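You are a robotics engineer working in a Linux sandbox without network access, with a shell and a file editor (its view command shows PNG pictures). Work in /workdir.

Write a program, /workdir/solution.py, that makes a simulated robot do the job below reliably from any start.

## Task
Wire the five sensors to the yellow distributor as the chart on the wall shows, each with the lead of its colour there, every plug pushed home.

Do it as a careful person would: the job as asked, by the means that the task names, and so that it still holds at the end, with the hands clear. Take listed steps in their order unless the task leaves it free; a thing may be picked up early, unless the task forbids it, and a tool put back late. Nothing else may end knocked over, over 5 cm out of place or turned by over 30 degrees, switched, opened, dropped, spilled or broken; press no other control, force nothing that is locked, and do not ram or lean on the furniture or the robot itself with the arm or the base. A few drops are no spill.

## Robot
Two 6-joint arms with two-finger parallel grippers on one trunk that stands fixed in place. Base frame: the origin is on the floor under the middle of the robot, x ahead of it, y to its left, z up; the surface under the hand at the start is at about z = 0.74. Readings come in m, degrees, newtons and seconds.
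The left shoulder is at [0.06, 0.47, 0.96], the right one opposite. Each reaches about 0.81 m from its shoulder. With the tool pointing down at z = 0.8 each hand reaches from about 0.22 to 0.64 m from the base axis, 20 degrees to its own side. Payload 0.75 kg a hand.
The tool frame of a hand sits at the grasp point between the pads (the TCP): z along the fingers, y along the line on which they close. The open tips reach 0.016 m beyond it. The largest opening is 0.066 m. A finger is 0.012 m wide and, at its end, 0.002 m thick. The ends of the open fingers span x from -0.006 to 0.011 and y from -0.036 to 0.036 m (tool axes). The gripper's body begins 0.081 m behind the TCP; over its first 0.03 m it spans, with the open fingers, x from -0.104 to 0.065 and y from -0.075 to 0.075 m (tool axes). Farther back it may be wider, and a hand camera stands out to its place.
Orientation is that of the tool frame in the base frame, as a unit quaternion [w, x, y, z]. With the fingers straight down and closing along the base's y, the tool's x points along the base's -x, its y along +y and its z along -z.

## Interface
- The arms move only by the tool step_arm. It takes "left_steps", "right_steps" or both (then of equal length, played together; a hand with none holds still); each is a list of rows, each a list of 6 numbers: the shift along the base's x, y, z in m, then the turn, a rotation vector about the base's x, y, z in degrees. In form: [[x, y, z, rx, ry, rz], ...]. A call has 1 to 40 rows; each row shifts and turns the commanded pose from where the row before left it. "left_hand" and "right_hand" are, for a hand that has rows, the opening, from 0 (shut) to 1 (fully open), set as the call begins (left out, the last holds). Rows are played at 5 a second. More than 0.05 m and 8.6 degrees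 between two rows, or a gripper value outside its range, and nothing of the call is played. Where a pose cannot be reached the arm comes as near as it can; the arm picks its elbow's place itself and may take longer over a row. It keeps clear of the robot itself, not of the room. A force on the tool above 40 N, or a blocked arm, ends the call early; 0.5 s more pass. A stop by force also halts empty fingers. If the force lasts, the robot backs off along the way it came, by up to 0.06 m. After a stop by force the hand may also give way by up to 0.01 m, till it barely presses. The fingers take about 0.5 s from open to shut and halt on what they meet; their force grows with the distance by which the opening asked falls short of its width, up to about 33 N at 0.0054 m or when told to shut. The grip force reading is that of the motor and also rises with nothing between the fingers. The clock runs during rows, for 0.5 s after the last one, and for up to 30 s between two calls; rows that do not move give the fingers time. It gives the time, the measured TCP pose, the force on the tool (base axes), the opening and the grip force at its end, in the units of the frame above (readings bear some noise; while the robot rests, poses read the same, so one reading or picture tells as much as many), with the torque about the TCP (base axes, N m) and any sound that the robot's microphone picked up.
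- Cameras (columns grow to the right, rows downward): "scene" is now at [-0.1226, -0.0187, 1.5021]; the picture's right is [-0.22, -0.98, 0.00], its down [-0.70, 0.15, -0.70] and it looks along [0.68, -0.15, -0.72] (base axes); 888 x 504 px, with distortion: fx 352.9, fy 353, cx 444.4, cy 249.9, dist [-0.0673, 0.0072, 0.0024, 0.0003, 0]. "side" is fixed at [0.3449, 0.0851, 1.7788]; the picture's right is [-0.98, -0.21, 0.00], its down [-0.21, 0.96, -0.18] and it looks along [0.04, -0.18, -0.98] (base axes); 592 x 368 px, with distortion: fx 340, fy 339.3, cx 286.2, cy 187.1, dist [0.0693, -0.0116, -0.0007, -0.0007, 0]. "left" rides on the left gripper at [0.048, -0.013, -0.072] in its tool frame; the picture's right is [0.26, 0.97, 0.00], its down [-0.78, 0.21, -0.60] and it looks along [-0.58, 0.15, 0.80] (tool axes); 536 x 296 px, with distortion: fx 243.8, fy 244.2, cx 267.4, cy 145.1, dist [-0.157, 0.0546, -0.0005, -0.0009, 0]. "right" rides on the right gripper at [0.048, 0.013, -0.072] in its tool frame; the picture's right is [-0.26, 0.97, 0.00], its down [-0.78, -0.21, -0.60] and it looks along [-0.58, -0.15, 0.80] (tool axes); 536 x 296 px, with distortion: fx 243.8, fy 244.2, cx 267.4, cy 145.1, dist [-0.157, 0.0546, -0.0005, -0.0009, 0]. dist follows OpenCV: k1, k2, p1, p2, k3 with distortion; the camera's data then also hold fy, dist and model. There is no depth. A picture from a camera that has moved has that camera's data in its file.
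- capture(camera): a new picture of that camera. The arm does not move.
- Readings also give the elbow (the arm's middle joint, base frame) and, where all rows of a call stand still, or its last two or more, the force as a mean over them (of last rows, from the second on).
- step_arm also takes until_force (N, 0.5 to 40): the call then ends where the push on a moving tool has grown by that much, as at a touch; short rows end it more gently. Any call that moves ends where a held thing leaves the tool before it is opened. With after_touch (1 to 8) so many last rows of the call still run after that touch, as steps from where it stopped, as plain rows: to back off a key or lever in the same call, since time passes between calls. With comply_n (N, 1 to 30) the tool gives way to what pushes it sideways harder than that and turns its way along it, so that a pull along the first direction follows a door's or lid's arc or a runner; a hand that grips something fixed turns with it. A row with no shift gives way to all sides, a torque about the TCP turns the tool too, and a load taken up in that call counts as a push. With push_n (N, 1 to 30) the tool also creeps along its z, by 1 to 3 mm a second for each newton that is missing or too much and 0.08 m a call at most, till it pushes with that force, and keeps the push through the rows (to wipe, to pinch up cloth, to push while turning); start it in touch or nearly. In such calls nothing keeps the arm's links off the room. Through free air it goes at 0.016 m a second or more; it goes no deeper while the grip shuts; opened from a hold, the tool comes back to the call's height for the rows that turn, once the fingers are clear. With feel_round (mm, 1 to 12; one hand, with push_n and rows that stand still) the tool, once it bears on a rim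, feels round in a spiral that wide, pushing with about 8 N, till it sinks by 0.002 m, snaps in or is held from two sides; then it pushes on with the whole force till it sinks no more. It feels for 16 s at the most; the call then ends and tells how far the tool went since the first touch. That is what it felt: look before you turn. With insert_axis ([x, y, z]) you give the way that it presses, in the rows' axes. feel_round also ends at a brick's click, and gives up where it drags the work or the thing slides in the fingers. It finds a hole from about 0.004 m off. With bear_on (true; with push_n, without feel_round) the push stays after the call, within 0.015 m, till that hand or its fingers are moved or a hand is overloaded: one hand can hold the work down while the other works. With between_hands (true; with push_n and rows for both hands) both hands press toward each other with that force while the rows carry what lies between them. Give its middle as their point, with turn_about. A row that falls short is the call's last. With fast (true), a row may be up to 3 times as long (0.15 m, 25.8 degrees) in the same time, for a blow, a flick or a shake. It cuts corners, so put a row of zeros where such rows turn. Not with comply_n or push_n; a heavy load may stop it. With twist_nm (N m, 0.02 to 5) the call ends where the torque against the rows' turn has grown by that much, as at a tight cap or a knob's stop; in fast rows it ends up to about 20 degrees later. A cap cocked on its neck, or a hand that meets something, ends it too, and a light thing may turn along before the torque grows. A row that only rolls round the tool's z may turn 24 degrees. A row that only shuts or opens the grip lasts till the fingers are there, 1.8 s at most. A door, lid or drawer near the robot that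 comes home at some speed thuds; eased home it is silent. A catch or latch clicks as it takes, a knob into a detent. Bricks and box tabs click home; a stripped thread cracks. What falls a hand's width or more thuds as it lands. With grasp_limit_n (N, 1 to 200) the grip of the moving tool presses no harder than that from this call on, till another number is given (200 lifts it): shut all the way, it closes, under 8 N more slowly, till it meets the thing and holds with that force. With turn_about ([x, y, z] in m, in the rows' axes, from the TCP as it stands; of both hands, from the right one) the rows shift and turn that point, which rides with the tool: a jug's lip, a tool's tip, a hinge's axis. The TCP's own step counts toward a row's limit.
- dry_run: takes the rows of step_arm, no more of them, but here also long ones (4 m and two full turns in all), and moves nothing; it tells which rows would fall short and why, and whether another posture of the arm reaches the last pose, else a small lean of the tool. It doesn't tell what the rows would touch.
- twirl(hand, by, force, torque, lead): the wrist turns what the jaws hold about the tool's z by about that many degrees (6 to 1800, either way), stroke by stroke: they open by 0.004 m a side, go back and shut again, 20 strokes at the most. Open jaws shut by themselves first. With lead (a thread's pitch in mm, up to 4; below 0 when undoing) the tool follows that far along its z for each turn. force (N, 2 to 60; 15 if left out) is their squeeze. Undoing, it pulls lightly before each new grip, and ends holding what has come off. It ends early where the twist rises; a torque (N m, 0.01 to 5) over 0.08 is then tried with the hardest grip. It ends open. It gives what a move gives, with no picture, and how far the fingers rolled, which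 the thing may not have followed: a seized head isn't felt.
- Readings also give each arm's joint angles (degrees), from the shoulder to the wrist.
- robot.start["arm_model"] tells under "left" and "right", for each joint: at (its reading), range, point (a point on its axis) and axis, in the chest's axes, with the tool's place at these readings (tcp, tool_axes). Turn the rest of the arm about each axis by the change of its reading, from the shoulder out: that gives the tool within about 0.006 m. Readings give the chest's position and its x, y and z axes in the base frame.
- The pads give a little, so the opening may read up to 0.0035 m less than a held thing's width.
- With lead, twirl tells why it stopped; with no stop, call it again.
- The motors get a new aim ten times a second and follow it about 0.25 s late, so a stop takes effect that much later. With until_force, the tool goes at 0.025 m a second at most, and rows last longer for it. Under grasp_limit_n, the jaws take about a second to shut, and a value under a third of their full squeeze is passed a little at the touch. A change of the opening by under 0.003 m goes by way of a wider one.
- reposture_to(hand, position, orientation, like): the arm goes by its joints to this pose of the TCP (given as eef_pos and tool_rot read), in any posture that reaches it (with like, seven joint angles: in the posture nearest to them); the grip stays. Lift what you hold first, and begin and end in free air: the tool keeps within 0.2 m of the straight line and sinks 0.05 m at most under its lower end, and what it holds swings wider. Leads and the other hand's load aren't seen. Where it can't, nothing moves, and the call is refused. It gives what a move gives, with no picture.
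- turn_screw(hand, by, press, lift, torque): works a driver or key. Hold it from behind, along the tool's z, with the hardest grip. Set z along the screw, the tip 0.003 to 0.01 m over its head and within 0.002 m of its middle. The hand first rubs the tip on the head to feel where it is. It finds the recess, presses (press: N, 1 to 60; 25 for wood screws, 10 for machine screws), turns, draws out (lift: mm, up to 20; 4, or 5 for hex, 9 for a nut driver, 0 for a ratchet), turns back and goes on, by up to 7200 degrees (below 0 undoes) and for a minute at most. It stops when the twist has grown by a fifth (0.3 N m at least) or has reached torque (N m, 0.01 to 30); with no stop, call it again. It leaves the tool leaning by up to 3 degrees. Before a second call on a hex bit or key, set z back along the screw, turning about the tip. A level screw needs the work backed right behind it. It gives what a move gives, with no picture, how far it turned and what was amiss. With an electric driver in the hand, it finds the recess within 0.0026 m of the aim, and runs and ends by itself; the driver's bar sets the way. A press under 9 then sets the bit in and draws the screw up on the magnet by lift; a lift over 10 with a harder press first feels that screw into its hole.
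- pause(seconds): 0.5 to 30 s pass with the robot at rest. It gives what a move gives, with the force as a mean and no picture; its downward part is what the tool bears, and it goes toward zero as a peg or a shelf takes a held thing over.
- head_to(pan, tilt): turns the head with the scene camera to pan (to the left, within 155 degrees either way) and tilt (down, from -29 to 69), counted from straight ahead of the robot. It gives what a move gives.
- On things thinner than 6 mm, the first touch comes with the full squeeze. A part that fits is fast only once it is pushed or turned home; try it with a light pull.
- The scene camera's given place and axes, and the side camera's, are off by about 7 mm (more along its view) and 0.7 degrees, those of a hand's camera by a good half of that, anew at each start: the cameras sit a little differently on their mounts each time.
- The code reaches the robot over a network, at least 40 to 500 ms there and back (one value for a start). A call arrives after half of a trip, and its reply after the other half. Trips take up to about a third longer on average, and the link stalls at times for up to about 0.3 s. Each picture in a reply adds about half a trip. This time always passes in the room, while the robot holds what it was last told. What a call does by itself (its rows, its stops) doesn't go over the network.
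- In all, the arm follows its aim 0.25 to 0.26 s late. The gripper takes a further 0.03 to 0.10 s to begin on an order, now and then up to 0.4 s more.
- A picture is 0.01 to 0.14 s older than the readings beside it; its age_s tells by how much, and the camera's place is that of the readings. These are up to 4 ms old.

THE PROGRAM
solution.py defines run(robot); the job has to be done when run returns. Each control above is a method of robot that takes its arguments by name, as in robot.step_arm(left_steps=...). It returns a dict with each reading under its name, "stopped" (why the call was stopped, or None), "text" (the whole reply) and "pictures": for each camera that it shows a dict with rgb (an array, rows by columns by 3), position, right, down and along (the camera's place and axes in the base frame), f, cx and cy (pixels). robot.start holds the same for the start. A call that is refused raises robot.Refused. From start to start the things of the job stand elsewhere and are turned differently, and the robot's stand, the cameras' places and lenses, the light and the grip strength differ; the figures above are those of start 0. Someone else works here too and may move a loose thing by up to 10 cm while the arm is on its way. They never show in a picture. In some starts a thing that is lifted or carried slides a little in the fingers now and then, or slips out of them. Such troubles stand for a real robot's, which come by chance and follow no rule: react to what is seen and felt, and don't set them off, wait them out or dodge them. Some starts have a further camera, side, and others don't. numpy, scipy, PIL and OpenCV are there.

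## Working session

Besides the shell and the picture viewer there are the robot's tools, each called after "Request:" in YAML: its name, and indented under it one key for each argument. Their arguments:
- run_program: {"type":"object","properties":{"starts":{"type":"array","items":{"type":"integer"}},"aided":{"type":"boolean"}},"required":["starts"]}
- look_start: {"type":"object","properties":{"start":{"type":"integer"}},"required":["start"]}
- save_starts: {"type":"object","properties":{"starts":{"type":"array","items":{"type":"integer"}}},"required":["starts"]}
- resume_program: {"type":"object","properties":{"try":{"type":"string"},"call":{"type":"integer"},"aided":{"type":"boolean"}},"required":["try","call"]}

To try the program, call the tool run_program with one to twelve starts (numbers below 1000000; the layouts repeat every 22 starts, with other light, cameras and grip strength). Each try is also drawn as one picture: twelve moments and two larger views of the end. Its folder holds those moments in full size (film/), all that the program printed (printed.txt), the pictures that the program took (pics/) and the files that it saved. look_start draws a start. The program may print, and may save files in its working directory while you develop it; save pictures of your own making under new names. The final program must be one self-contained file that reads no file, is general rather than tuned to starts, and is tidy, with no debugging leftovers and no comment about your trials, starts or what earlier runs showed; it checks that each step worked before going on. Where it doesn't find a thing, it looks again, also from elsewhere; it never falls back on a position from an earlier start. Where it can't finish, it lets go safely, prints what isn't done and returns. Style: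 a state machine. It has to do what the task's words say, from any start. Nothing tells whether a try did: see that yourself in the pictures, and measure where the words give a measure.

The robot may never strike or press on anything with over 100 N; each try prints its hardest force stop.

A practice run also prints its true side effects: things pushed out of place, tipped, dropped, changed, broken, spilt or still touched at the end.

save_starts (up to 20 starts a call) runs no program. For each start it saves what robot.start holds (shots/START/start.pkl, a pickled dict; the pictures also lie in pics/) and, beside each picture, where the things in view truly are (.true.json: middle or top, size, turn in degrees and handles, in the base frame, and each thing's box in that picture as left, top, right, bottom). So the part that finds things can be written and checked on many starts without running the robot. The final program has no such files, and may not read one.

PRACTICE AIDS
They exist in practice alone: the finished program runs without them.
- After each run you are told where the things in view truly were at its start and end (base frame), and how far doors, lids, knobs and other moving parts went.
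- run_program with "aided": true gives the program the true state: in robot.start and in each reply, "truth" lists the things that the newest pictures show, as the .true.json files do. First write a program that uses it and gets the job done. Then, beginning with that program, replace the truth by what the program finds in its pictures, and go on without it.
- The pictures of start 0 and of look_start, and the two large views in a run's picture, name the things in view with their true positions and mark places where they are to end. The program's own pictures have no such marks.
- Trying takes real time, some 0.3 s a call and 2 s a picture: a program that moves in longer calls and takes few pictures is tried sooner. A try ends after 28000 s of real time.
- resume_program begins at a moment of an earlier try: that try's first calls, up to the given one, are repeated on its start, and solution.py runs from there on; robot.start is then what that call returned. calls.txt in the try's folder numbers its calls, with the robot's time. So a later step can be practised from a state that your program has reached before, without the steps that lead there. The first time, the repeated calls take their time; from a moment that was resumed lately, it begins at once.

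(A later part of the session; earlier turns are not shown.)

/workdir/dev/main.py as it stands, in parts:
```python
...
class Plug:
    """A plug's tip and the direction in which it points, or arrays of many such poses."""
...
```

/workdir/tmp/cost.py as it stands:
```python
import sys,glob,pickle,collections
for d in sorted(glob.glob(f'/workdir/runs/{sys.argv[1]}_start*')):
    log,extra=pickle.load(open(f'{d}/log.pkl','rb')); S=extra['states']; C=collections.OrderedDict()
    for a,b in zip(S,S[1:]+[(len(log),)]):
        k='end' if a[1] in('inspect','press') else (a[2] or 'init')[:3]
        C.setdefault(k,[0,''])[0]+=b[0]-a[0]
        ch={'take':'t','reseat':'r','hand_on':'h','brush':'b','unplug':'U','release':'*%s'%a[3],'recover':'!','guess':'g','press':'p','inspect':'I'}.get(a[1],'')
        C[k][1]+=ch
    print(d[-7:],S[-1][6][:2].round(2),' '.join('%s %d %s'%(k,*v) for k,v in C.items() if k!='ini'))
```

Request:
run_program:
  starts: [65,66,67,73,46,48,49,52,54,57,59,64]
  aided: true

```text
start 65: the program ran to its end; ended at 1395 s after 817 calls; force stops 1, the hardest at 40 N; side effects: none; picture: runs/028_start65/film.png
truly, at the start (base frame, m): yellow lead middle [0.322, -0.347, 0.743]; yellow plug middle [0.24, -0.291, 0.746], turned -111.0 degrees; yellow plug middle [0.223, -0.334, 0.746], turned -111.0 degrees; blue lead middle [0.509, 0.188, 0.743]; blue plug middle [0.425, 0.242, 0.746], turned -110.0 degrees; blue plug middle [0.41, 0.198, 0.746], turned -110.0 degrees; orange lead middle [0.437, 0.13, 0.743]; orange plug middle [0.341, 0.159, 0.746], turned -94.0 degrees; orange plug middle [0.338, 0.114, 0.746], turned -94.0 degrees; grey lead middle [0.423, -0.354, 0.743]; grey plug middle [0.324, -0.351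, 0.746], turned -77.0 degrees; grey plug middle [0.332, -0.397, 0.746], turned -79.0 degrees; black lead middle [0.396, 0.29, 0.743]; black plug middle [0.297, 0.307, 0.746], turned -86.0 degrees; black plug middle [0.3, 0.261, 0.746], turned -86.0 degrees
truly, at the end (base frame, m): yellow lead middle [0.463, 0.008, 0.812]; yellow plug middle [0.369, 0.038, 0.795], turned -85.0 degrees; yellow plug middle [0.484, -0.074, 0.786], turned -110.0 degrees; blue lead middle [0.444, -0.067, 0.813]; blue plug middle [0.485, -0.01, 0.785], turned -149.0 degrees; blue plug middle [0.368, -0.027, 0.79], turned -100.0 degrees; orange lead middle [0.447, -0.115, 0.805]; orange plug middle [0.368, -0.09, 0.783], turned -113.0 degrees; orange plug middle [0.485, -0.138, 0.785], turned 36.0 degrees; grey lead middle [0.465, -0.127, 0.815]; grey plug middle [0.37, -0.154, 0.788], turned -90.0 degrees; grey plug middle [0.485, -0.042, 0.786], turned 169.0 degrees; black lead middle [0.434, -0.196, 0.869]; black plug middle [0.485, -0.17, 0.785], turned -161.0 degrees; black plug middle [0.368, -0.218, 0.785], turned -148.0 degrees; nozzle shaft middle [0.231, -0.815, 0.777], turned -90.0 degrees

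start 66: the program ran to its end; ended at 1039 s after 600 calls; force stops 0; side effects: none; picture: runs/028_start66/film.png
truly, at the start (base frame, m): yellow lead middle [0.46, -0.347, 0.743]; yellow plug middle [0.387, -0.281, 0.746], turned -119.0 degrees; yellow plug middle [0.364, -0.321, 0.746], turned -119.0 degrees; blue lead middle [0.468, 0.192, 0.744]; blue plug middle [0.389, 0.253, 0.746], turned -115.0 degrees; blue plug middle [0.37, 0.211, 0.746], turned -114.0 degrees; orange lead middle [0.361, 0.098, 0.744]; orange plug middle [0.272, 0.056, 0.746], turned -55.0 degrees; orange plug middle [0.299, 0.018, 0.746], turned -54.0 degrees; grey lead middle [0.321, -0.325, 0.743]; grey plug middle [0.229, -0.279, 0.746], turned -79.0 degrees; grey plug middle [0.239, -0.324, 0.746], turned -79.0 degrees; black lead middle [0.368, 0.203, 0.743]; black plug middle [0.27, 0.22, 0.746], turned -86.0 degrees; black plug middle [0.273, 0.174, 0.746], turned -86.0 degrees
truly, at the end (base frame, m): yellow lead middle [0.448, 0.012, 0.816]; yellow plug middle [0.369, 0.038, 0.795], turned -87.0 degrees; yellow plug middle [0.484, -0.074, 0.786], turned 120.0 degrees; blue lead middle [0.448, -0.061, 0.803]; blue plug middle [0.486, -0.01, 0.785], turned 152.0 degrees; blue plug middle [0.369, -0.026, 0.789], turned -101.0 degrees; orange lead middle [0.453, -0.098, 0.813]; orange plug middle [0.485, -0.138, 0.785], turned -17.0 degrees; orange plug middle [0.369, -0.09, 0.783], turned 46.0 degrees; grey lead middle [0.432, -0.084, 0.806]; grey plug middle [0.485, -0.041, 0.786], turned -84.0 degrees; grey plug middle [0.369, -0.154, 0.787], turned -88.0 degrees; black lead middle [0.427, -0.163, 0.865]; black plug middle [0.369, -0.218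, 0.785], turned -90.0 degrees; black plug middle [0.485, -0.17, 0.785], turned 25.0 degrees; nozzle shaft middle [0.231, -0.815, 0.777], turned -90.0 degrees

start 67: the program ran to its end; ended at 1049 s after 564 calls; force stops 0; side effects: none; picture: runs/028_start67/film.png
truly, at the start (base frame, m): yellow lead middle [0.47, -0.303, 0.743]; yellow plug middle [0.374, -0.274, 0.746], turned -93.0 degrees; yellow plug middle [0.372, -0.32, 0.746], turned -93.0 degrees; blue lead middle [0.396, 0.219, 0.743]; blue plug middle [0.3, 0.247, 0.746], turned -93.0 degrees; blue plug middle [0.297, 0.201, 0.746], turned -93.0 degrees; orange lead middle [0.27, 0.082, 0.744]; orange plug middle [0.219, 0.063, 0.746], turned -106.0 degrees; orange plug middle [0.206, 0.019, 0.746], turned -106.0 degrees; grey lead middle [0.3, -0.394, 0.743]; grey plug middle [0.238, -0.315, 0.746], turned -129.0 degrees; grey plug middle [0.209, -0.35, 0.746], turned -129.0 degrees; black lead middle [0.394, 0.356, 0.743]; black plug middle [0.294, 0.363, 0.746], turned -81.0 degrees; black plug middle [0.302, 0.318, 0.746], turned -81.0 degrees
truly, at the end (base frame, m): yellow lead middle [0.403, 0.005, 0.811]; yellow plug middle [0.318, 0.038, 0.796], turned 139.0 degrees; yellow plug middle [0.435, -0.074, 0.785], turned -9.0 degrees; blue lead middle [0.383, -0.057, 0.842]; blue plug middle [0.318, -0.025, 0.79], turned -124.0 degrees; blue plug middle [0.435, -0.01, 0.785], turned -66.0 degrees; orange lead middle [0.394, -0.088, 0.806]; orange plug middle [0.435, -0.137, 0.785], turned -4.0 degrees; orange plug middle [0.319, -0.09, 0.783], turned 59.0 degrees; grey lead middle [0.374, -0.083, 0.81]; grey plug middle [0.435, -0.042, 0.785], turned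 -100.0 degrees; grey plug middle [0.319, -0.154, 0.787], turned -115.0 degrees; black lead middle [0.359, -0.163, 0.806]; black plug middle [0.435, -0.17, 0.785], turned -65.0 degrees; black plug middle [0.319, -0.218, 0.785], turned 5.0 degrees; nozzle shaft middle [0.181, -0.815, 0.777], turned -90.0 degrees

start 73: the program ran to its end; ended at 1610 s after 866 calls; force stops 3, the hardest at 40 N; side effects: none; picture: runs/028_start73/film.png
truly, at the start (base frame, m): yellow lead middle [0.346, -0.24, 0.743]; yellow plug middle [0.274, -0.168, 0.746], turned -108.0 degrees; yellow plug middle [0.26, -0.212, 0.746], turned -108.0 degrees; blue lead middle [0.407, 0.21, 0.743]; blue plug middle [0.337, 0.282, 0.746], turned -122.0 degrees; blue plug middle [0.312, 0.243, 0.746], turned -122.0 degrees; orange lead middle [0.347, 0.087, 0.748]; orange plug middle [0.275, 0.154, 0.746], turned -122.0 degrees; orange plug middle [0.251, 0.115, 0.746], turned -122.0 degrees; grey lead middle [0.446, -0.401, 0.743]; grey plug middle [0.346, -0.398, 0.746], turned -78.0 degrees; grey plug middle [0.355, -0.443, 0.746], turned -78.0 degrees; black lead middle [0.505, 0.235, 0.743]; black plug middle [0.411, 0.267, 0.746], turned -95.0 degrees; black plug middle [0.407, 0.221, 0.746], turned -95.0 degrees
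truly, at the end (base frame, m): yellow lead middle [0.432, 0.02, 0.815]; yellow plug middle [0.485, -0.024, 0.785], turned -100.0 degrees; yellow plug middle [0.369, 0.087, 0.795], turned -64.0 degrees; blue lead middle [0.452, 0.006, 0.795]; blue plug middle [0.369, 0.024, 0.789], turned -89.0 degrees; blue plug middle [0.484, 0.04, 0.786], turned 33.0 degrees; orange lead middle [0.46, -0.03, 0.841]; orange plug middle [0.369, -0.04, 0.783], turned -99.0 degrees; orange plug middle [0.484, -0.089, 0.786], turned -16.0 degrees; grey lead middle [0.393, -0.014, 0.799]; grey plug middle [0.484, 0.008, 0.785], turned 158.0 degrees; grey plug middle [0.369, -0.104, 0.788], turned -145.0 degrees; black lead middle [0.424, -0.094, 0.826]; black plug middle [0.369, -0.168, 0.785], turned -88.0 degrees; black plug middle [0.485, -0.12, 0.785], turned 25.0 degrees; nozzle shaft middle [0.231, -0.765, 0.777], turned -90.0 degrees

start 46: the program ran to its end; ended at 1504 s after 826 calls; force stops 1, the hardest at 40 N; side effects: none; picture: runs/028_start46/film.png
truly, at the start (base frame, m): yellow lead middle [0.31, -0.335, 0.746]; yellow plug middle [0.229, -0.271, 0.746], turned -99.0 degrees; yellow plug middle [0.222, -0.316, 0.746], turned -99.0 degrees; blue lead middle [0.455, 0.129, 0.743]; blue plug middle [0.36, 0.162, 0.746], turned -96.0 degrees; blue plug middle [0.355, 0.117, 0.746], turned -96.0 degrees; orange lead middle [0.49, 0.004, 0.743]; orange plug middle [0.419, 0.062, 0.746], turned -130.0 degrees; orange plug middle [0.39, 0.026, 0.746], turned -130.0 degrees; grey lead middle [0.329, -0.406, 0.743]; grey plug middle [0.232, -0.431, 0.746], turned -63.0 degrees; grey plug middle [0.254, -0.472, 0.746], turned -63.0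 degrees; black lead middle [0.326, 0.1, 0.743]; black plug middle [0.229, 0.12, 0.746], turned -89.0 degrees; black plug middle [0.23, 0.074, 0.746], turned -89.0 degrees
truly, at the end (base frame, m): yellow lead middle [0.42, -0.13, 0.864]; yellow plug middle [0.485, -0.174, 0.785], turned -151.0 degrees; yellow plug middle [0.369, -0.062, 0.795], turned -90.0 degrees; blue lead middle [0.428, -0.164, 0.8]; blue plug middle [0.369, -0.126, 0.789], turned -126.0 degrees; blue plug middle [0.485, -0.11, 0.785], turned 40.0 degrees; orange lead middle [0.451, -0.221, 0.817]; orange plug middle [0.37, -0.19, 0.783], turned 95.0 degrees; orange plug middle [0.485, -0.237, 0.788], turned 24.0 degrees; grey lead middle [0.463, -0.217, 0.809]; grey plug middle [0.37, -0.254, 0.788], turned 73.0 degrees; grey plug middle [0.485, -0.143, 0.786], turned 26.0 degrees; black lead middle [0.438, -0.311, 0.787]; black plug middle [0.484, -0.269, 0.786], turned -25.0 degrees; black plug middle [0.369, -0.318, 0.785], turned -111.0 degrees; door middle [0.516, 0.799, 0.999], turned to 0.0 degrees (shut 0.0, open 100.0)
truly, parts that move: door turns from 0 (shut) to 100 (open) degrees: 0 at the start, 0 to 0 on the way, 0 at the end

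start 48: the program ran to its end; ended at 1068 s after 640 calls; force stops 0; side effects: none; picture: runs/028_start48/film.png
truly, at the start (base frame, m): yellow lead middle [0.499, -0.409, 0.743]; yellow plug middle [0.408, -0.369, 0.746], turned -101.0 degrees; yellow plug middle [0.4, -0.414, 0.746], turned -101.0 degrees; blue lead middle [0.337, 0.042, 0.743]; blue plug middle [0.26, 0.024, 0.746], turned -93.0 degrees; blue plug middle [0.258, -0.022, 0.746], turned -92.0 degrees; orange lead middle [0.48, 0.003, 0.743]; orange plug middle [0.396, 0.048, 0.746], turned -113.0 degrees; orange plug middle [0.378, 0.006, 0.746], turned -113.0 degrees; grey lead middle [0.514, -0.601, 0.743]; grey plug middle [0.427, -0.553, 0.746], turned -106.0 degrees; grey plug middle [0.414, -0.597, 0.746], turned -106.0 degrees; black lead middle [0.553, 0.232, 0.743]; black plug middle [0.466, 0.279, 0.746], turned -105.0 degrees; black plug middle [0.454, 0.235, 0.746], turned -105.0 degrees
truly, at the end (base frame, m): yellow lead middle [0.503, -0.093, 0.847]; yellow plug middle [0.535, -0.175, 0.785], turned -107.0 degrees; yellow plug middle [0.419, -0.062, 0.795], turned -97.0 degrees; blue lead middle [0.489, -0.08, 0.81]; blue plug middle [0.535, -0.11, 0.785], turned -94.0 degrees; blue plug middle [0.419, -0.126, 0.789], turned -89.0 degrees; orange lead middle [0.495, -0.168, 0.832]; orange plug middle [0.418, -0.19, 0.783], turned -136.0 degrees; orange plug middle [0.535, -0.239, 0.785], turned -15.0 degrees; grey lead middle [0.471, -0.168, 0.797]; grey plug middle [0.419, -0.254, 0.787], turned -89.0 degrees; grey plug middle [0.535, -0.142, 0.785], turned 24.0 degrees; black lead middle [0.483, -0.31, 0.791]; black plug middle [0.535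, -0.27, 0.785], turned -72.0 degrees; black plug middle [0.419, -0.318, 0.785], turned -105.0 degrees; door middle [0.566, 0.799, 0.999], turned to 0.0 degrees (shut 0.0, open 100.0)
truly, parts that move: door turns from 0 (shut) to 100 (open) degrees: 0 at the start, 0 to 0 on the way, 0 at the end

start 49: the program ran to its end; ended at 1462 s after 811 calls; force stops 0; side effects: none; picture: runs/028_start49/film.png
truly, at the start (base frame, m): yellow lead middle [0.325, -0.214, 0.747]; yellow plug middle [0.263, -0.161, 0.746], turned -62.0 degrees; yellow plug middle [0.284, -0.202, 0.746], turned -62.0 degrees; blue lead middle [0.458, 0.242, 0.743]; blue plug middle [0.359, 0.255, 0.746], turned -85.0 degrees; blue plug middle [0.363, 0.21, 0.746], turned -85.0 degrees; orange lead middle [0.434, 0.133, 0.743]; orange plug middle [0.338, 0.161, 0.746], turned -93.0 degrees; orange plug middle [0.336, 0.115, 0.746], turned -93.0 degrees; grey lead middle [0.475, -0.519, 0.743]; grey plug middle [0.407, -0.446, 0.746], turned -124.0 degrees; grey plug middle [0.381, -0.484, 0.746], turned -124.0 degrees; black lead middle [0.327, 0.219, 0.743]; black plug middle [0.24, 0.267, 0.746], turned -106.0 degrees; black plug middle [0.227, 0.223, 0.746], turned -106.0 degrees
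truly, at the end (base frame, m): yellow lead middle [0.458, -0.021, 0.825]; yellow plug middle [0.369, 0.038, 0.795], turned -84.0 degrees; yellow plug middle [0.485, -0.074, 0.785], turned -58.0 degrees; blue lead middle [0.449, -0.058, 0.801]; blue plug middle [0.485, -0.01, 0.785], turned -153.0 degrees; blue plug middle [0.369, -0.026, 0.789], turned -91.0 degrees; orange lead middle [0.426, -0.116, 0.793]; orange plug middle [0.369, -0.09, 0.783], turned -111.0 degrees; orange plug middle [0.485, -0.138, 0.786], turned 24.0 degrees; grey lead middle [0.432, -0.071, 0.799]; grey plug middle [0.369, -0.154, 0.787], turned -90.0 degrees; grey plug middle [0.485, -0.042, 0.786], turned 30.0 degrees; black lead middle [0.432, -0.146, 0.845]; black plug middle [0.369, -0.217, 0.786], turned -83.0 degrees; black plug middle [0.484, -0.171, 0.786], turned 14.0 degrees; nozzle shaft middle [0.231, -0.815, 0.777], turned -90.0 degrees

start 52: the program ran to its end; ended at 1530 s after 844 calls; force stops 1, the hardest at 40 N; side effects: wp yellow lead is still touched; wp orange lead is still touched; picture: runs/028_start52/film.png
truly, at the start (base frame, m): yellow lead middle [0.371, -0.28, 0.743]; yellow plug middle [0.282, -0.235, 0.746], turned -102.0 degrees; yellow plug middle [0.272, -0.28, 0.746], turned -102.0 degrees; blue lead middle [0.36, 0.163, 0.743]; blue plug middle [0.289, 0.194, 0.746], turned -129.0 degrees; blue plug middle [0.259, 0.159, 0.746], turned -129.0 degrees; orange lead middle [0.496, 0.1, 0.743]; orange plug middle [0.412, 0.141, 0.746], turned -113.0 degrees; orange plug middle [0.393, 0.099, 0.746], turned -113.0 degrees; grey lead middle [0.53, -0.411, 0.743]; grey plug middle [0.43, -0.411, 0.746], turned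 -77.0 degrees; grey plug middle [0.44, -0.455, 0.746], turned -77.0 degrees; black lead middle [0.386, 0.37, 0.743]; black plug middle [0.288, 0.355, 0.746], turned -68.0 degrees; black plug middle [0.305, 0.312, 0.746], turned -68.0 degrees
truly, at the end (base frame, m): yellow lead middle [0.493, 0.008, 0.799]; yellow plug middle [0.419, 0.038, 0.795], turned -78.0 degrees; yellow plug middle [0.534, -0.073, 0.786], turned 73.0 degrees; blue lead middle [0.468, 0.023, 0.805]; blue plug middle [0.419, -0.026, 0.789], turned -100.0 degrees; blue plug middle [0.535, -0.01, 0.785], turned -38.0 degrees; orange lead middle [0.5, -0.068, 0.803]; orange plug middle [0.419, -0.09, 0.783], turned -110.0 degrees; orange plug middle [0.535, -0.137, 0.786], turned -46.0 degrees; grey lead middle [0.423, -0.14, 0.833]; grey plug middle [0.404, -0.182, 0.756], turned 50.0 degrees; grey plug middle [0.42, -0.154, 0.787], turned 4.0 degrees; black lead middle [0.484, -0.201, 0.876]; black plug middle [0.535, -0.17, 0.785], turned -116.0 degrees; black plug middle [0.419, -0.218, 0.786], turned -136.0 degrees

start 54: the program ran to its end; ended at 1632 s after 812 calls; force stops 6, the hardest at 45 N; side effects: wp grey lead is still touched; picture: runs/028_start54/film.png
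truly, at the start (base frame, m): yellow lead middle [0.301, -0.222, 0.744]; yellow plug middle [0.238, -0.145, 0.746], turned -126.0 degrees; yellow plug middle [0.211, -0.182, 0.746], turned -126.0 degrees; blue lead middle [0.422, 0.267, 0.743]; blue plug middle [0.323, 0.273, 0.746], turned -81.0 degrees; blue plug middle [0.33, 0.228, 0.746], turned -81.0 degrees; orange lead middle [0.394, 0.16, 0.743]; orange plug middle [0.297, 0.181, 0.746], turned -89.0 degrees; orange plug middle [0.298, 0.135, 0.746], turned -89.0 degrees; grey lead middle [0.473, -0.367, 0.743]; grey plug middle [0.373, -0.362, 0.746], turned -80.0 degrees; grey plug middle [0.381, -0.407, 0.746], turned -80.0 degrees; black lead middle [0.361, 0.34, 0.743]; black plug middle [0.264, 0.358, 0.746], turned -87.0 degrees; black plug middle [0.266, 0.312, 0.746], turned -87.0 degrees
truly, at the end (base frame, m): yellow lead middle [0.373, 0.121, 0.779]; yellow plug middle [0.292, 0.199, 0.747], turned -117.0 degrees; yellow plug middle [0.319, 0.089, 0.796], turned -55.0 degrees; blue lead middle [0.386, 0.033, 0.869]; blue plug middle [0.435, 0.04, 0.785], turned -89.0 degrees; blue plug middle [0.319, 0.024, 0.789], turned -82.0 degrees; orange lead middle [0.394, 0.16, 0.743]; orange plug middle [0.297, 0.181, 0.746], turned -89.0 degrees; orange plug middle [0.298, 0.135, 0.746], turned -89.0 degrees; grey lead middle [0.297, -0.443, 1.099]; grey plug middle [0.333, -0.422, 0.984], turned -152.0 degrees; grey plug middle [0.255, -0.468, 1.03], turned -143.0 degrees; black lead middle [0.361, 0.34, 0.743]; black plug middle [0.264, 0.358, 0.746], turned -87.0 degrees; black plug middle [0.266, 0.312, 0.746], turned -87.0 degrees; nozzle shaft middle [0.181, -0.765, 0.777], turned -90.0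 degrees

start 57: the program ran to its end; ended at 1324 s after 741 calls; force stops 0; side effects: none; picture: runs/028_start57/film.png
truly, at the start (base frame, m): yellow lead middle [0.321, -0.253, 0.746]; yellow plug middle [0.23, -0.208, 0.746], turned -78.0 degrees; yellow plug middle [0.239, -0.253, 0.746], turned -78.0 degrees; blue lead middle [0.458, 0.255, 0.743]; blue plug middle [0.359, 0.244, 0.746], turned -70.0 degrees; blue plug middle [0.374, 0.201, 0.746], turned -70.0 degrees; orange lead middle [0.316, 0.097, 0.743]; orange plug middle [0.232, 0.135, 0.746], turned -114.0 degrees; orange plug middle [0.213, 0.093, 0.746], turned -114.0 degrees; grey lead middle [0.32, -0.489, 0.743]; grey plug middle [0.25, -0.418, 0.746], turned -123.0 degrees; grey plug middle [0.225, -0.456, 0.746], turned -123.0 degrees; black lead middle [0.377, 0.38, 0.743]; black plug middle [0.278, 0.369, 0.746], turned -70.0 degrees; black plug middle [0.293, 0.326, 0.746], turned -70.0 degrees
truly, at the end (base frame, m): yellow lead middle [0.397, 0.003, 0.812]; yellow plug middle [0.319, 0.038, 0.795], turned 137.0 degrees; yellow plug middle [0.435, -0.074, 0.785], turned 54.0 degrees; blue lead middle [0.386, -0.05, 0.841]; blue plug middle [0.435, -0.01, 0.785], turned -96.0 degrees; blue plug middle [0.319, -0.026, 0.789], turned -92.0 degrees; orange lead middle [0.396, -0.083, 0.832]; orange plug middle [0.435, -0.138, 0.785], turned 79.0 degrees; orange plug middle [0.318, -0.09, 0.783], turned -35.0 degrees; grey lead middle [0.358, -0.065, 0.824]; grey plug middle [0.319, -0.154, 0.787], turned -126.0 degrees; grey plug middle [0.435, -0.042, 0.785], turned 35.0 degrees; black lead middle [0.362, -0.157, 0.817]; black plug middle [0.435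, -0.17, 0.785], turned -65.0 degrees; black plug middle [0.319, -0.218, 0.785], turned -29.0 degrees; nozzle shaft middle [0.181, -0.815, 0.777], turned -90.0 degrees

start 59: the program ran to its end; ended at 2112 s after 1090 calls; force stops 2, the hardest at 58 N; side effects: none; picture: runs/028_start59/film.png
truly, at the start (base frame, m): yellow lead middle [0.305, -0.29, 0.743]; yellow plug middle [0.222, -0.231, 0.746], turned -103.0 degrees; yellow plug middle [0.212, -0.276, 0.746], turned -103.0 degrees; blue lead middle [0.383, 0.236, 0.743]; blue plug middle [0.283, 0.234, 0.746], turned -76.0 degrees; blue plug middle [0.294, 0.19, 0.746], turned -76.0 degrees; orange lead middle [0.304, 0.1, 0.743]; orange plug middle [0.21, 0.128, 0.746], turned -96.0 degrees; orange plug middle [0.205, 0.082, 0.746], turned -96.0 degrees; grey lead middle [0.404, -0.459, 0.743]; grey plug middle [0.317, -0.41, 0.746], turned -107.0 degrees; grey plug middle [0.304, -0.454, 0.746], turned -107.0 degrees; black lead middle [0.428, 0.337, 0.743]; black plug middle [0.331, 0.356, 0.746], turned -88.0 degrees; black plug middle [0.332, 0.311, 0.746], turned -88.0 degrees
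truly, at the end (base frame, m): yellow lead middle [0.404, -0.022, 0.805]; yellow plug middle [0.319, 0.038, 0.795], turned -49.0 degrees; yellow plug middle [0.434, -0.075, 0.786], turned -11.0 degrees; blue lead middle [0.388, -0.037, 0.798]; blue plug middle [0.435, -0.01, 0.785], turned -96.0 degrees; blue plug middle [0.32, -0.026, 0.789], turned -93.0 degrees; orange lead middle [0.404, -0.128, 0.805]; orange plug middle [0.435, -0.138, 0.785], turned -15.0 degrees; orange plug middle [0.319, -0.09, 0.783], turned 45.0 degrees; grey lead middle [0.385, -0.101, 0.801]; grey plug middle [0.318, -0.155, 0.788], turned -112.0 degrees; grey plug middle [0.434, -0.042, 0.785], turned 33.0 degrees; black lead middle [0.38, -0.167, 0.864]; black plug middle [0.435, -0.17, 0.785], turned -156.0 degrees; black plug middle [0.319, -0.218, 0.785], turned -43.0 degrees; nozzle shaft middle [0.181, -0.815, 0.777], turned -90.0 degrees

start 64: the program ran to its end; ended at 1211 s after 625 calls; force stops 6, the hardest at 53 N; side effects: none; picture: runs/028_start64/film.png
truly, at the start (base frame, m): yellow lead middle [0.298, -0.322, 0.743]; yellow plug middle [0.223, -0.257, 0.746], turned -118.0 degrees; yellow plug middle [0.201, -0.298, 0.746], turned -118.0 degrees; blue lead middle [0.429, 0.182, 0.743]; blue plug middle [0.344, 0.235, 0.746], turned -109.0 degrees; blue plug middle [0.329, 0.191, 0.746], turned -109.0 degrees; orange lead middle [0.279, 0.098, 0.743]; orange plug middle [0.192, 0.074, 0.746], turned -77.0 degrees; orange plug middle [0.203, 0.029, 0.746], turned -77.0 degrees; grey lead middle [0.419, -0.463, 0.743]; grey plug middle [0.322, -0.438, 0.746], turned -91.0 degrees; grey plug middle [0.321, -0.484, 0.746], turned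 -91.0 degrees; black lead middle [0.445, 0.37, 0.743]; black plug middle [0.346, 0.36, 0.746], turned -71.0 degrees; black plug middle [0.361, 0.317, 0.746], turned -71.0 degrees
truly, at the end (base frame, m): yellow lead middle [0.401, 0.003, 0.83]; yellow plug middle [0.435, -0.073, 0.786], turned -12.0 degrees; yellow plug middle [0.319, 0.038, 0.795], turned -89.0 degrees; blue lead middle [0.375, -0.06, 0.807]; blue plug middle [0.319, -0.025, 0.79], turned 177.0 degrees; blue plug middle [0.434, -0.011, 0.786], turned -67.0 degrees; orange lead middle [0.404, -0.117, 0.805]; orange plug middle [0.319, -0.09, 0.783], turned 178.0 degrees; orange plug middle [0.435, -0.137, 0.786], turned -14.0 degrees; grey lead middle [0.378, -0.071, 0.8]; grey plug middle [0.319, -0.154, 0.787], turned -123.0 degrees; grey plug middle [0.435, -0.041, 0.786], turned -16.0 degrees; black lead middle [0.363, -0.156, 0.833]; black plug middle [0.319, -0.218, 0.785], turned 140.0 degrees; black plug middle [0.435, -0.169, 0.786], turned 114.0 degrees; nozzle shaft middle [0.181, -0.815, 0.777], turned -90.0 degrees
```

```bash
cd /workdir && export OMP_NUM_THREADS=1; sed -i "s/'brush':'b'/'brush':'b','straighten':'s','insert':'i'/" tmp/cost.py; python tmp/cost.py 028; for d in runs/028_start*; do echo -n "${d: -2} $(tail -n 2 $d/log.txt | tr '\n' ' ') | "; done; echo; grep -ho "Setback: .*" runs/028_start*/log.txt | sed 's/\(left\|right\|blue\|grey\|yellow\|orange\|black\) //' | sort | uniq -c; cat > dev/b2.sh <<'E'
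#!/bin/bash
awk -F'[][ ]' -v a=${2:-0} -v b=${3:-9999} '$2>=a && $2<=b' /workdir/runs/$1/log.txt | grep -v "== plan\|== take\|== find\|== aim\|== insert\|== carry\|== calib\|== recover\|near \|width\|grip error\|landing\|  truth\|seen \[[-0-9. ]*\] \[\]\|eased\|low look\|stand [0-9]\|stood\|mouths\|== straighten\|slide\|== guess\|== press\|== reseat\|== brush\|^\[[0-9 ]*\] \[\|   *standing [a-z]* \[0" | sed 's/Plug((//; s/, score=[-0-9.]*)//; s/[(),]//g; s/\[ /[/g; s/ stopped in row.*//; s/> the [a-z]* went: \[[^]]*\]/>/' | grep -v '>$' | awk '/hover/{print $1,"hover",$(NF-3),$(NF-2),$(NF-1),$NF;next}/depth/{d=$0;next}{if(d!=""){print d;d=""};print}' | cut -c1-105
E
chmod +x dev/b2.sh
```

```text
start46 [ 0.37 -0.19] blu 190 tsi*7tssssri*0 gre 141 ti*9ti*1!t!ti*9ti*1 end 91 pppIpppI yel 103 tsi*6tsi*2 ora 126 thtsi*4tsi*8 bla 100 t!tsi*10ti*5
start48 [ 0.42 -0.19] blu 96 tsi*7tsi*0 gre 122 tsi*9tsssi*1 yel 78 ti*6tsi*2 ora 82 tsi*4ti*8 bla 163 thtsi*10t!t!tsi*5 end 22 I
start49 [ 0.38 -0.09] blu 75 ti*7tsi*0 gre 78 ti*9tsi*1 yel 173 tssi*6tsi*2bi*2 ora 99 tsi*8tsi*4 bla 124 thtsi*10tsi*5 end 181 IppIppIpIpppI
start52 [ 0.42 -0.09] blu 84 ti*7tsi*0 gre 221 tsi*9ti*1gg!gt!gt!tsi*9 yel 142 ti*6trtssi*2! end 43 ppIp ora 155 tssi*8t!tssi*4 bla 124 thtsi*10tsi*5
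start54 [ 0.32 -0.04] blu 121 ti*0thtssi*7 gre 554 tsi*9tssi*1!gt!gg!gt!!gg!gt!gt!!gt!!gt! end 21 ppp yel 35 ti*6t
start57 [ 0.32 -0.09] blu 123 tssi*0tsi*7 gre 59 ti*9ti*1 yel 168 tsi*2ggUi*2tsi*6 ora 194 tht!thtsi*4ti*8 bla 98 thti*10tsi*5 end 24 I
start59 [ 0.32 -0.09] blu 112 ti*0thtsi*7 gre 89 ti*9t!tsi*1 yel 108 ti*2gtsi*6 ora 275 thththti*4t!t!thtrtsi*8 bla 361 ththt!ththtsi*10t!gt!gt!gt!Ui*10tsi*5 end 61 IppI
start64 [ 0.32 -0.09] blu 80 ti*7tsi*0 gre 60 ti*9ti*1 yel 118 tsi*2thtsi*6 ora 107 thtsi*4ti*8 bla 158 !!!tht!tsi*10tsi*5 end 24 I
start65 [ 0.37 -0.09] blu 97 tsi*7tsi*0 gre 75 ti*9tsi*1 yel 186 ti*6tsisssri*2bi*2 ora 126 tsi*8gtsi*4 bla 111 thtsi*10tsi*5 end 141 IpppIppIpI
start66 [ 0.38 -0.1 ] blu 108 tsi*7tssi*0 gre 97 ti*9t!tsi*1 yel 61 ti*6ti*2 ora 114 tsi*4tsi*8 bla 115 tht!tsi*10ti*5 end 22 I
start67 [ 0.32 -0.09] blu 79 ti*7tsi*0 gre 72 ti*9tsi*1 yel 100 tsi*2tsi*6 ora 110 thti*4tsi*8 bla 104 thtsi*10tsi*5 end 22 I
start73 [ 0.37 -0.04] blu 71 ti*7tsi*0 gre 320 ti*9ti*1!tirtsi*9gUi*9t!thtsi*1 end 126 ppppIppIppI yel 76 ti*6tsi*2 ora 83 tsi*8ti*4 bla 112 thtsi*10tsi*5
46 [826 1504] END [826 1504] wall 2336 cpu 50  | 48 [640 1068] END [640 1068] wall 1565 cpu 39  | 49 [811 1462] END [811 1462] wall 2342 cpu 46  | 52 [844 1530] WATCHDOG [844 1530] wall 2702 cpu 55  | 54 [812 1632] WATCHDOG [812 1632] wall 2703 cpu 58  | 57 [741 1324] END [741 1324] wall 1865 cpu 52  | 59 [1090 2112] END [1090 2112] wall 2686 cpu 92  | 64 [625 1211] END [625 1211] wall 1730 cpu 43  | 65 [817 1395] END [817 1395] wall 2393 cpu 48  | 66 [600 1039] END [600 1039] wall 1505 cpu 38  | 67 [564 1049] END [564 1049] wall 1542 cpu 41  | 73 [866 1610] END [866 1610] wall 2457 cpu 54  | 
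      3 Setback: no plug of the lead is found where it can be gripped.
      9 Setback: the arm doesn't get through.
      4 Setback: the arm was stopped on its way.
      4 Setback: the fingers don't get round the plug.
      1 Setback: the fingers missed the plug.
     14 Setback: the plug is not where it was expected.
      2 Setback: the plug lies awkwardly for this grip.
      1 Setback: the plug slipped out of the hand.
      1 Setback: the pose is out of the arm's reach.
```

```bash
cd /workdir && sleep 1; dev/b2.sh 028_start54 160 900 | head -210
```

```text
[167 hover 1.690 [-125. 62.75] 26.626
[188 hover 1.721 [-125. 53.059] 27.089
[193 390]  depth [0.376 0.27 -4.132] [-2.5 0.4 0.1]
[194 394]  > | heard: snap |
[195 396]  depth [0.993 0.549 -10.237] [-9.2 10.4 20.3]
[195 396] == release blue 7 
[199 404] == choose blue 7 wall 505 cpu 11
[205 416] seen [0.381 -0.406] [[0.385 -0.405] 2.08 [0.377 -0.362] 0.79 [0.382 -0.362] 0.39]
[205 416] take right [25.21 0. ] False [0.361 -0.41  0.744] [-0.983 -0.183 -0.02 ] carry
[213 430] carry -29.999 0.740 -0.353 [63.509 1.321 -10.791 -49.954 8.563 129.34 ]
[217 hover 1.655 [-30. 63.629] 26.207
[238 hover 1.679 [-30. 46.886] 25.828
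[247 496]  depth [0.491 -0.529 -3.826] [-0.9 0.3 -1.1]
[248 504]  > | heard: snap |
[249 506]  depth [-0.043 -0.188 -10.133] [-4.5 -10.2 19.5]
[249 506] == release grey 9 
[256 520] seen [0.42 -0.246] [[0.465 -0.234] 2.01 [0.464 -0.226] 0.23]
[256 520] take right [25.21 0. ] False [0.474 -0.257 0.744] [0.381 -0.924 -0.045] carry
[265 541] carry 80.0 0.596 -0.037 [1.654 -5.293 4.252 101.441 -33.535 -42.045]
[267 hover 1.433 [80. 63.654] 25.369
[285 hover 1.389 [80. 59.036] 24.911
[299 hover 1.474 [80. 51.544] 24.899
[305 608]  depth [0.612 0.414 -0.555] [-1.0 -1.2 0.6]
[306 617]  > | heard: snap |
[307 619]  depth [-0.082 0.194 -9.958] [-6.2 -7.7 17.2]
[307 619] == release grey 1 
[311 627] Setback: the right arm was stopped on its way.
[317 638]  > heard: pop |
[317 638] not arrived True 0.448
[318 646]  > heard: pop
[318 646] == choose grey 1 wall 930 cpu 16
[320 648] standing right [65. 30.]
[325 659] standing seen 2.614 [-0.615 1.065 -3.754] 0.782
[327 663] standing grip [0.347 -0.345 -0.194]
[331 672] standing right [85. 0.]
[335 680] standing seen -3.063 [0. -1.83 -3.886] 0.989
[337 684] standing grip [-0.458 -0.347 -0.291]
[341 693] == choose grey 9 wall 1016 cpu 16
[350 707] seen [0.26 0.381] [[0.267 0.482] 0.68 [0.418 0.469] 0.62 [0.412 0.466] 0.56]
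[353 711] seen [0.267 0.482] [[0.284 0.467] 0.61 [0.285 0.467] 0.59 [0.402 0.472] 0.2]
[359 722] seen [0.456 0.381] [[0.478 0.469] 0.7 [0.524 0.47 ] 0.44 [0.511 0.47 ] 0.31]
[372 749] seen [0.26 -0.114] [[0.268 0.018] 0.49 [0.244 -0.024] 0.21 [0.274 0.03 ] 0.21]
[375 754] seen [0.456 -0.114] [[0.544 -0.152] 0.56 [0.541 0.062] 0.35 [0.543 -0.169] 0.23]
[378 759] seen [0.26 -0.279] [[0.4  -0.288] 0.88 [0.41  -0.348] 0.06 [0.407 -0.33 ] 0.0]
[381 764] seen [0.456 -0.279] [[0.513 -0.164] 0.49 [0.425 -0.221] 0.4 [0.488 -0.17 ] 0.1]
[384 769] seen [0.26 -0.443] [[0.42  -0.345] 0.43 [0.378 -0.346] 0.42 [0.389 -0.346] 0.42]
[387 773] seen [0.456 -0.443] [[0.46  -0.365] 0.41 [0.44  -0.375] 0.41 [0.538 -0.573] 0.1]
[387 773] take right [42. 0.] False [0.424 -0.29  0.744] [0.996 -0.083 -0.035] carry
[389 782] Setback: the grey plug is not where it was expected.
[392 793] == choose grey 9 wall 1212 cpu 20
[400 803] seen [0.26 0.381] [[0.418 0.465] 0.35 [0.407 0.466] 0.3 [0.426 0.468] 0.24]
[403 807] seen [0.26 0.216] [[0.264 0.36 ] 0.46 [0.266 0.314] 0.4]
[406 812] seen [0.456 0.381] [[0.545 0.435] 0.87 [0.541 0.235] 0.26 [0.358 0.474] 0.2]
[419 841] seen [0.26 -0.114] [[0.268 -0.154] 0.32 [0.255 -0.181] 0.09]
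[422 846] seen [0.456 -0.114] [[0.479 -0.163] 0.24 [0.473 -0.128] 0.15 [0.488 -0.144] 0.05]
[425 851] seen [0.26 -0.279] [[0.265 -0.116] 0.41 [0.314 -0.324] 0.0 [0.304 -0.294] 0.0]
[428 856] seen [0.456 -0.279] [[0.492 -0.127] 0.94 [0.543 -0.146] 0.11 [0.504 -0.108] 0.0]
[431 861] seen [0.26 -0.443] [[0.258 -0.292] 0.69 [0.272 -0.463] 0.31 [0.295 -0.46 ] 0.01]
[434 866] seen [0.456 -0.443] [[0.433 -0.352] 0.63 [0.478 -0.457] 0.43 [0.51  -0.482] 0.0]
[434 866] Setback: no plug of the grey lead is found where it can be gripped.
[435 870] == choose grey 9 wall 1342 cpu 24
[440 876] seen [0.25 0.333] [[0.378 0.467] 0.67 [0.386 0.47 ] 0.61 [0.266 0.484] 0.46]
[443 881] seen [0.378 0.467] [[0.339 0.479] 0.85 [0.547 0.448] 0.71 [0.526 0.463] 0.21]
[446 886] seen [0.339 0.479] [[0.356 0.485] 0.32]
[449 890] seen [0.26 0.381] [[0.283 0.466] 0.81 [0.275 0.47 ] 0.6 [0.319 0.469] 0.58]
[455 903] seen [0.456 0.381] [[0.425 0.482] 0.25 [0.488 0.47 ] 0.21 [0.533 0.459] 0.13]
[458 909] seen [0.456 0.216] [[0.55  0.288] 0.26]
[468 934] seen [0.26 -0.114] [[0.208 -0.034] 0.39 [0.253 -0.183] 0.09 [0.257 -0.161] 0.03]
[471 940] seen [0.456 -0.114] [[0.475 0.019] 0.48 [0.506 0.026] 0.44 [0.463 0.032] 0.0]
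[474 945] seen [0.26 -0.279] [[0.288 -0.281] 0.46 [0.319 -0.317] 0.37 [0.326 -0.284] 0.08]
[477 950] seen [0.456 -0.279] [[0.309 -0.243] 0.8 [0.415 -0.204] 0.26]
[480 956] seen [0.26 -0.443] [[0.284 -0.454] 0.56 [0.279 -0.46 ] 0.39 [0.32  -0.471] 0.0]
[483 961] seen [0.456 -0.443] [[0.401 -0.362] 0.59 [0.498 -0.451] 0.02 [0.521 -0.475] 0.0]
[483 961] take left [42. -14.324] False [0.321 0.463 0.746] [-0.732 -0.68  -0.039] carry
[485 968] not arrived True 0.199
[486 970]  > the left forearm leant on something up to 16 N |
[486 970] not arrived True 0.105
[486 970] Setback: the left arm doesn't get through.
[487 972]  > the left wrist leant on something up to 11 N
[488 974]  > the left wrist leant on something up to 48 N | hardest press of base trunk or arm so far: 47
[489 977]  > the left wrist leant on something up to 33 N | hardest press of base trunk or arm so far: 47
[489 977] == choose grey 9 wall 1537 cpu 27
[492 982]  > hardest press of base trunk or arm so far: 47 N
[493 984]  > hardest press of base trunk or arm so far: 47 N
[494 984] seen [0.25 0.333] [[0.233 0.468] 0.9 [0.245 0.468] 0.76 [0.35  0.468] 0.36]
[495 987]  > left hand out of reach : row 9 row 9: the arm would meet the robot's body; short by 0.013 m 
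[495 987] not arrived False 0.046
[496 988]  > left hand out of reach : row 2 row 2: the arm would meet the robot's body; short by 0.003 m 
[496 988] not arrived False 0.046
[497 990]  > left hand out of reach : row 3 row 3: the arm would meet the robot's body; short by 0.016 m 
[497 990] not arrived False 0.046
[497 990] Setback: the left arm doesn't get through.
[498 992]  > hardest press of base trunk or arm so far: 47 N
[498 992] == choose grey 9 wall 1564 cpu 28
[501 998]  > hardest press of base trunk or arm so far: 47 N
[502 999]  > hardest press of base trunk or arm so far: 47 N
[504 1002]  > left hand out of reach : row 9 row 9: the arm would meet the robot's body; short by 0.011 m
[505 1003]  > hardest press of base trunk or arm so far: 47 N
[506 1003] seen [0.26 0.381] [[0.426 0.468] 0.69 [0.413 0.467] 0.62 [0.401 0.466] 0.2]
[507 1007]  > hardest press of base trunk or arm so far: 47 N
[508 1008]  > hardest press of base trunk or arm so far: 47 N
[509 1008] seen [0.426 0.468] [[0.545 0.449] 0.82 [0.545 0.396] 0.7 [0.541 0.437] 0.28]
[510 1013]  > hardest press of base trunk or arm so far: 47 N
[511 1014]  > hardest press of base trunk or arm so far: 47 N
[512 1014] seen [0.26 0.216] [[0.266 0.316] 0.43]
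[513 1019]  > hardest press of base trunk or arm so far: 47 N
[514 1020]  > hardest press of base trunk or arm so far: 47 N
[515 1020] seen [0.456 0.381] [[0.416 0.481] 0.75 [0.418 0.487] 0.64 [0.507 0.472] 0.49]
[516 1023]  > hardest press of base trunk or arm so far: 47 N
[517 1024]  > hardest press of base trunk or arm so far: 47 N
[519 1028]  > hardest press of base trunk or arm so far: 47 N
[520 1029]  > hardest press of base trunk or arm so far: 47 N
[522 1034]  > hardest press of base trunk or arm so far: 47 N
[523 1036]  > hardest press of base trunk or arm so far: 47 N
[524 1036] seen [0.456 0.051] [[0.545 0.222] 0.59 [0.545 0.123] 0.54 [0.543 0.21 ] 0.28]
[525 1041]  > hardest press of base trunk or arm so far: 47 N
[526 1045]  > hardest press of base trunk or arm so far: 47 N
[527 1046]  > hardest press of base trunk or arm so far: 47 N
[528 1046] seen [0.26 -0.114] [[0.264 -0.186] 0.38]
[529 1050]  > hardest press of base trunk or arm so far: 47 N
[530 1051]  > hardest press of base trunk or arm so far: 47 N
[531 1051] seen [0.456 -0.114] [[0.509 0.028] 0.11 [0.465 0.049] 0.02 [0.513 0.037] 0.0]
[532 1054]  > hardest press of base trunk or arm so far: 47 N
[533 1056]  > hardest press of base trunk or arm so far: 47 N
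[534 1056] seen [0.26 -0.279] [[0.212 -0.119] 0.8 [0.225 -0.127] 0.35 [0.318 -0.214] 0.21]
[535 1061]  > hardest press of base trunk or arm so far: 47 N
[536 1066]  > hardest press of base trunk or arm so far: 47 N
[537 1067]  > hardest press of base trunk or arm so far: 47 N
[538 1067] seen [0.456 -0.279] [[0.544 -0.17 ] 0.65 [0.545 -0.141] 0.61 [0.544 -0.111] 0.23]
[539 1074]  > hardest press of base trunk or arm so far: 47 N
[540 1076]  > hardest press of base trunk or arm so far: 47 N
[541 1077]  > hardest press of base trunk or arm so far: 47 N
[542 1077] seen [0.26 -0.443] [[0.376 -0.378] 0.76 [0.368 -0.38 ] 0.61 [0.362 -0.584] 0.04]
[543 1082]  > hardest press of base trunk or arm so far: 47 N
[544 1084]  > hardest press of base trunk or arm so far: 47 N
[545 1084] seen [0.456 -0.443] [[0.368 -0.312] 0.79]
[545 1084] Setback: no plug of the grey lead is found where it can be gripped.
[546 1089]  > hardest press of base trunk or arm so far: 47 N
[546 1089] == choose grey 9 wall 1753 cpu 32
[549 1094]  > hardest press of base trunk or arm so far: 47 N
[550 1096]  > hardest press of base trunk or arm so far: 47 N
[551 1096] seen [0.25 0.333] [[0.365 0.483] 0.02]
[552 1099]  > hardest press of base trunk or arm so far: 47 N
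[553 1100]  > hardest press of base trunk or arm so far: 47 N
[554 1100] seen [0.26 0.381] [[0.406 0.463] 0.23 [0.279 0.476] 0.08 [0.272 0.317] 0.01]
[555 1104]  > hardest press of base trunk or arm so far: 47 N
[556 1105]  > hardest press of base trunk or arm so far: 47 N
[557 1105] seen [0.26 0.216] [[0.27  0.314] 0.23]
[558 1110]  > hardest press of base trunk or arm so far: 47 N
[559 1112]  > hardest press of base trunk or arm so far: 47 N
[560 1112] seen [0.456 0.381] [[0.345 0.465] 0.85 [0.34  0.477] 0.56 [0.295 0.456] 0.05]
[561 1116]  > hardest press of base trunk or arm so far: 47 N
[562 1117]  > hardest press of base trunk or arm so far: 47 N
[563 1117] seen [0.456 0.216] [[0.547 0.099] 0.82 [0.546 0.2 ] 0.47]
[564 1122]  > hardest press of base trunk or arm so far: 47 N
[565 1127]  > hardest press of base trunk or arm so far: 47 N
[566 1128]  > hardest press of base trunk or arm so far: 47 N
[567 1128] seen [0.26 0.051] [[0.239 -0.069] 0.63 [0.224 -0.048] 0.38 [0.214 -0.037] 0.19]
[568 1135]  > hardest press of base trunk or arm so far: 47 N
[569 1139]  > hardest press of base trunk or arm so far: 47 N
[570 1140]  > hardest press of base trunk or arm so far: 47 N
[572 1144]  > hardest press of base trunk or arm so far: 47 N
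[573 1145]  > hardest press of base trunk or arm so far: 47 N
[575 1150]  > hardest press of base trunk or arm so far: 47 N
[576 1154]  > hardest press of base trunk or arm so far: 47 N
[577 1155]  > hardest press of base trunk or arm so far: 47 N
[578 1155] seen [0.456 -0.114] [[0.478 -0.198] 0.82 [0.455 -0.206] 0.64 [0.484 -0.181] 0.15]
[579 1159]  > hardest press of base trunk or arm so far: 47 N
[580 1160]  > hardest press of base trunk or arm so far: 47 N
[581 1160] seen [0.26 -0.279] [[0.269 -0.154] 0.35 [0.396 -0.21 ] 0.11 [0.407 -0.266] 0.05]
[582 1164]  > hardest press of base trunk or arm so far: 47 N
[583 1166]  > hardest press of base trunk or arm so far: 47 N
[584 1166] seen [0.456 -0.279] [[0.478 -0.113] 0.68 [0.472 -0.179] 0.39 [0.472 -0.166] 0.16]
[585 1171]  > right hand out of reach : row 18 row 18: the arm would meet the robot's body; short by 0.01
[586 1172]  > hardest press of base trunk or arm so far: 47 N
[587 1172] seen [0.26 -0.443] [[0.234 -0.505] 0.8 [0.236 -0.371] 0.31 [0.239 -0.357] 0.08]
[588 1178]  > hardest press of base trunk or arm so far: 47 N
[589 1179]  > hardest press of base trunk or arm so far: 47 N
[590 1179] seen [0.456 -0.443] [[0.306 -0.381] 0.84 [0.543 -0.526] 0.31]
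[590 1179] take right [-20.054 14.324] False [0.252 -0.09  0.747] [0.522 -0.853 0.024] hand_on
[591 1186]  > hardest press of base trunk or arm so far: 47 N
[592 1186] Setback: the grey plug is not where it was expected.
[593 1189]  > hardest press of base trunk or arm so far: 47 N
[594 1191]  > hardest press of base trunk or arm so far: 47 N
[595 1196]  > hardest press of base trunk or arm so far: 47 N
[595 1196] == choose grey 9 wall 1935 cpu 38
[598 1202]  > hardest press of base trunk or arm so far: 47 N
[599 1203]  > hardest press of base trunk or arm so far: 47 N
[601 1205]  > hardest press of base trunk or arm so far: 47 N
[602 1206]  > hardest press of base trunk or arm so far: 47 N
[603 1206] seen [0.26 0.381] [[0.423 0.464] 0.38]
[604 1210]  > hardest press of base trunk or arm so far: 47 N
[605 1211]  > hardest press of base trunk or arm so far: 47 N
[607 1216]  > hardest press of base trunk or arm so far: 47 N
[608 1218]  > hardest press of base trunk or arm so far: 47 N
[609 1218] seen [0.456 0.381] [[0.45  0.481] 0.57]
[610 1222]  > hardest press of base trunk or arm so far: 47 N
[611 1223]  > hardest press of base trunk or arm so far: 47 N
[613 1229]  > hardest press of base trunk or arm so far: 47 N
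[614 1234]  > hardest press of base trunk or arm so far: 47 N
[615 1236]  > hardest press of base trunk or arm so far: 47 N
[616 1236] seen [0.26 0.051] [[0.237 -0.078] 0.57 [0.218 -0.054] 0.22 [0.213 -0.049] 0.2]
[617 1242]  > hardest press of base trunk or arm so far: 47 N
[618 1243]  > hardest press of base trunk or arm so far: 47 N
[619 1243] seen [0.456 0.051] [[0.471 -0.024] 0.34]
[620 1246]  > hardest press of base trunk or arm so far: 47 N
[621 1248]  > hardest press of base trunk or arm so far: 47 N
[622 1248] seen [0.26 -0.114] [[0.246 -0.197] 0.62 [0.214 -0.002] 0.6 [0.262 -0.184] 0.4]
[623 1251]  > hardest press of base trunk or arm so far: 47 N
[624 1252]  > hardest press of base trunk or arm so far: 47 N
```

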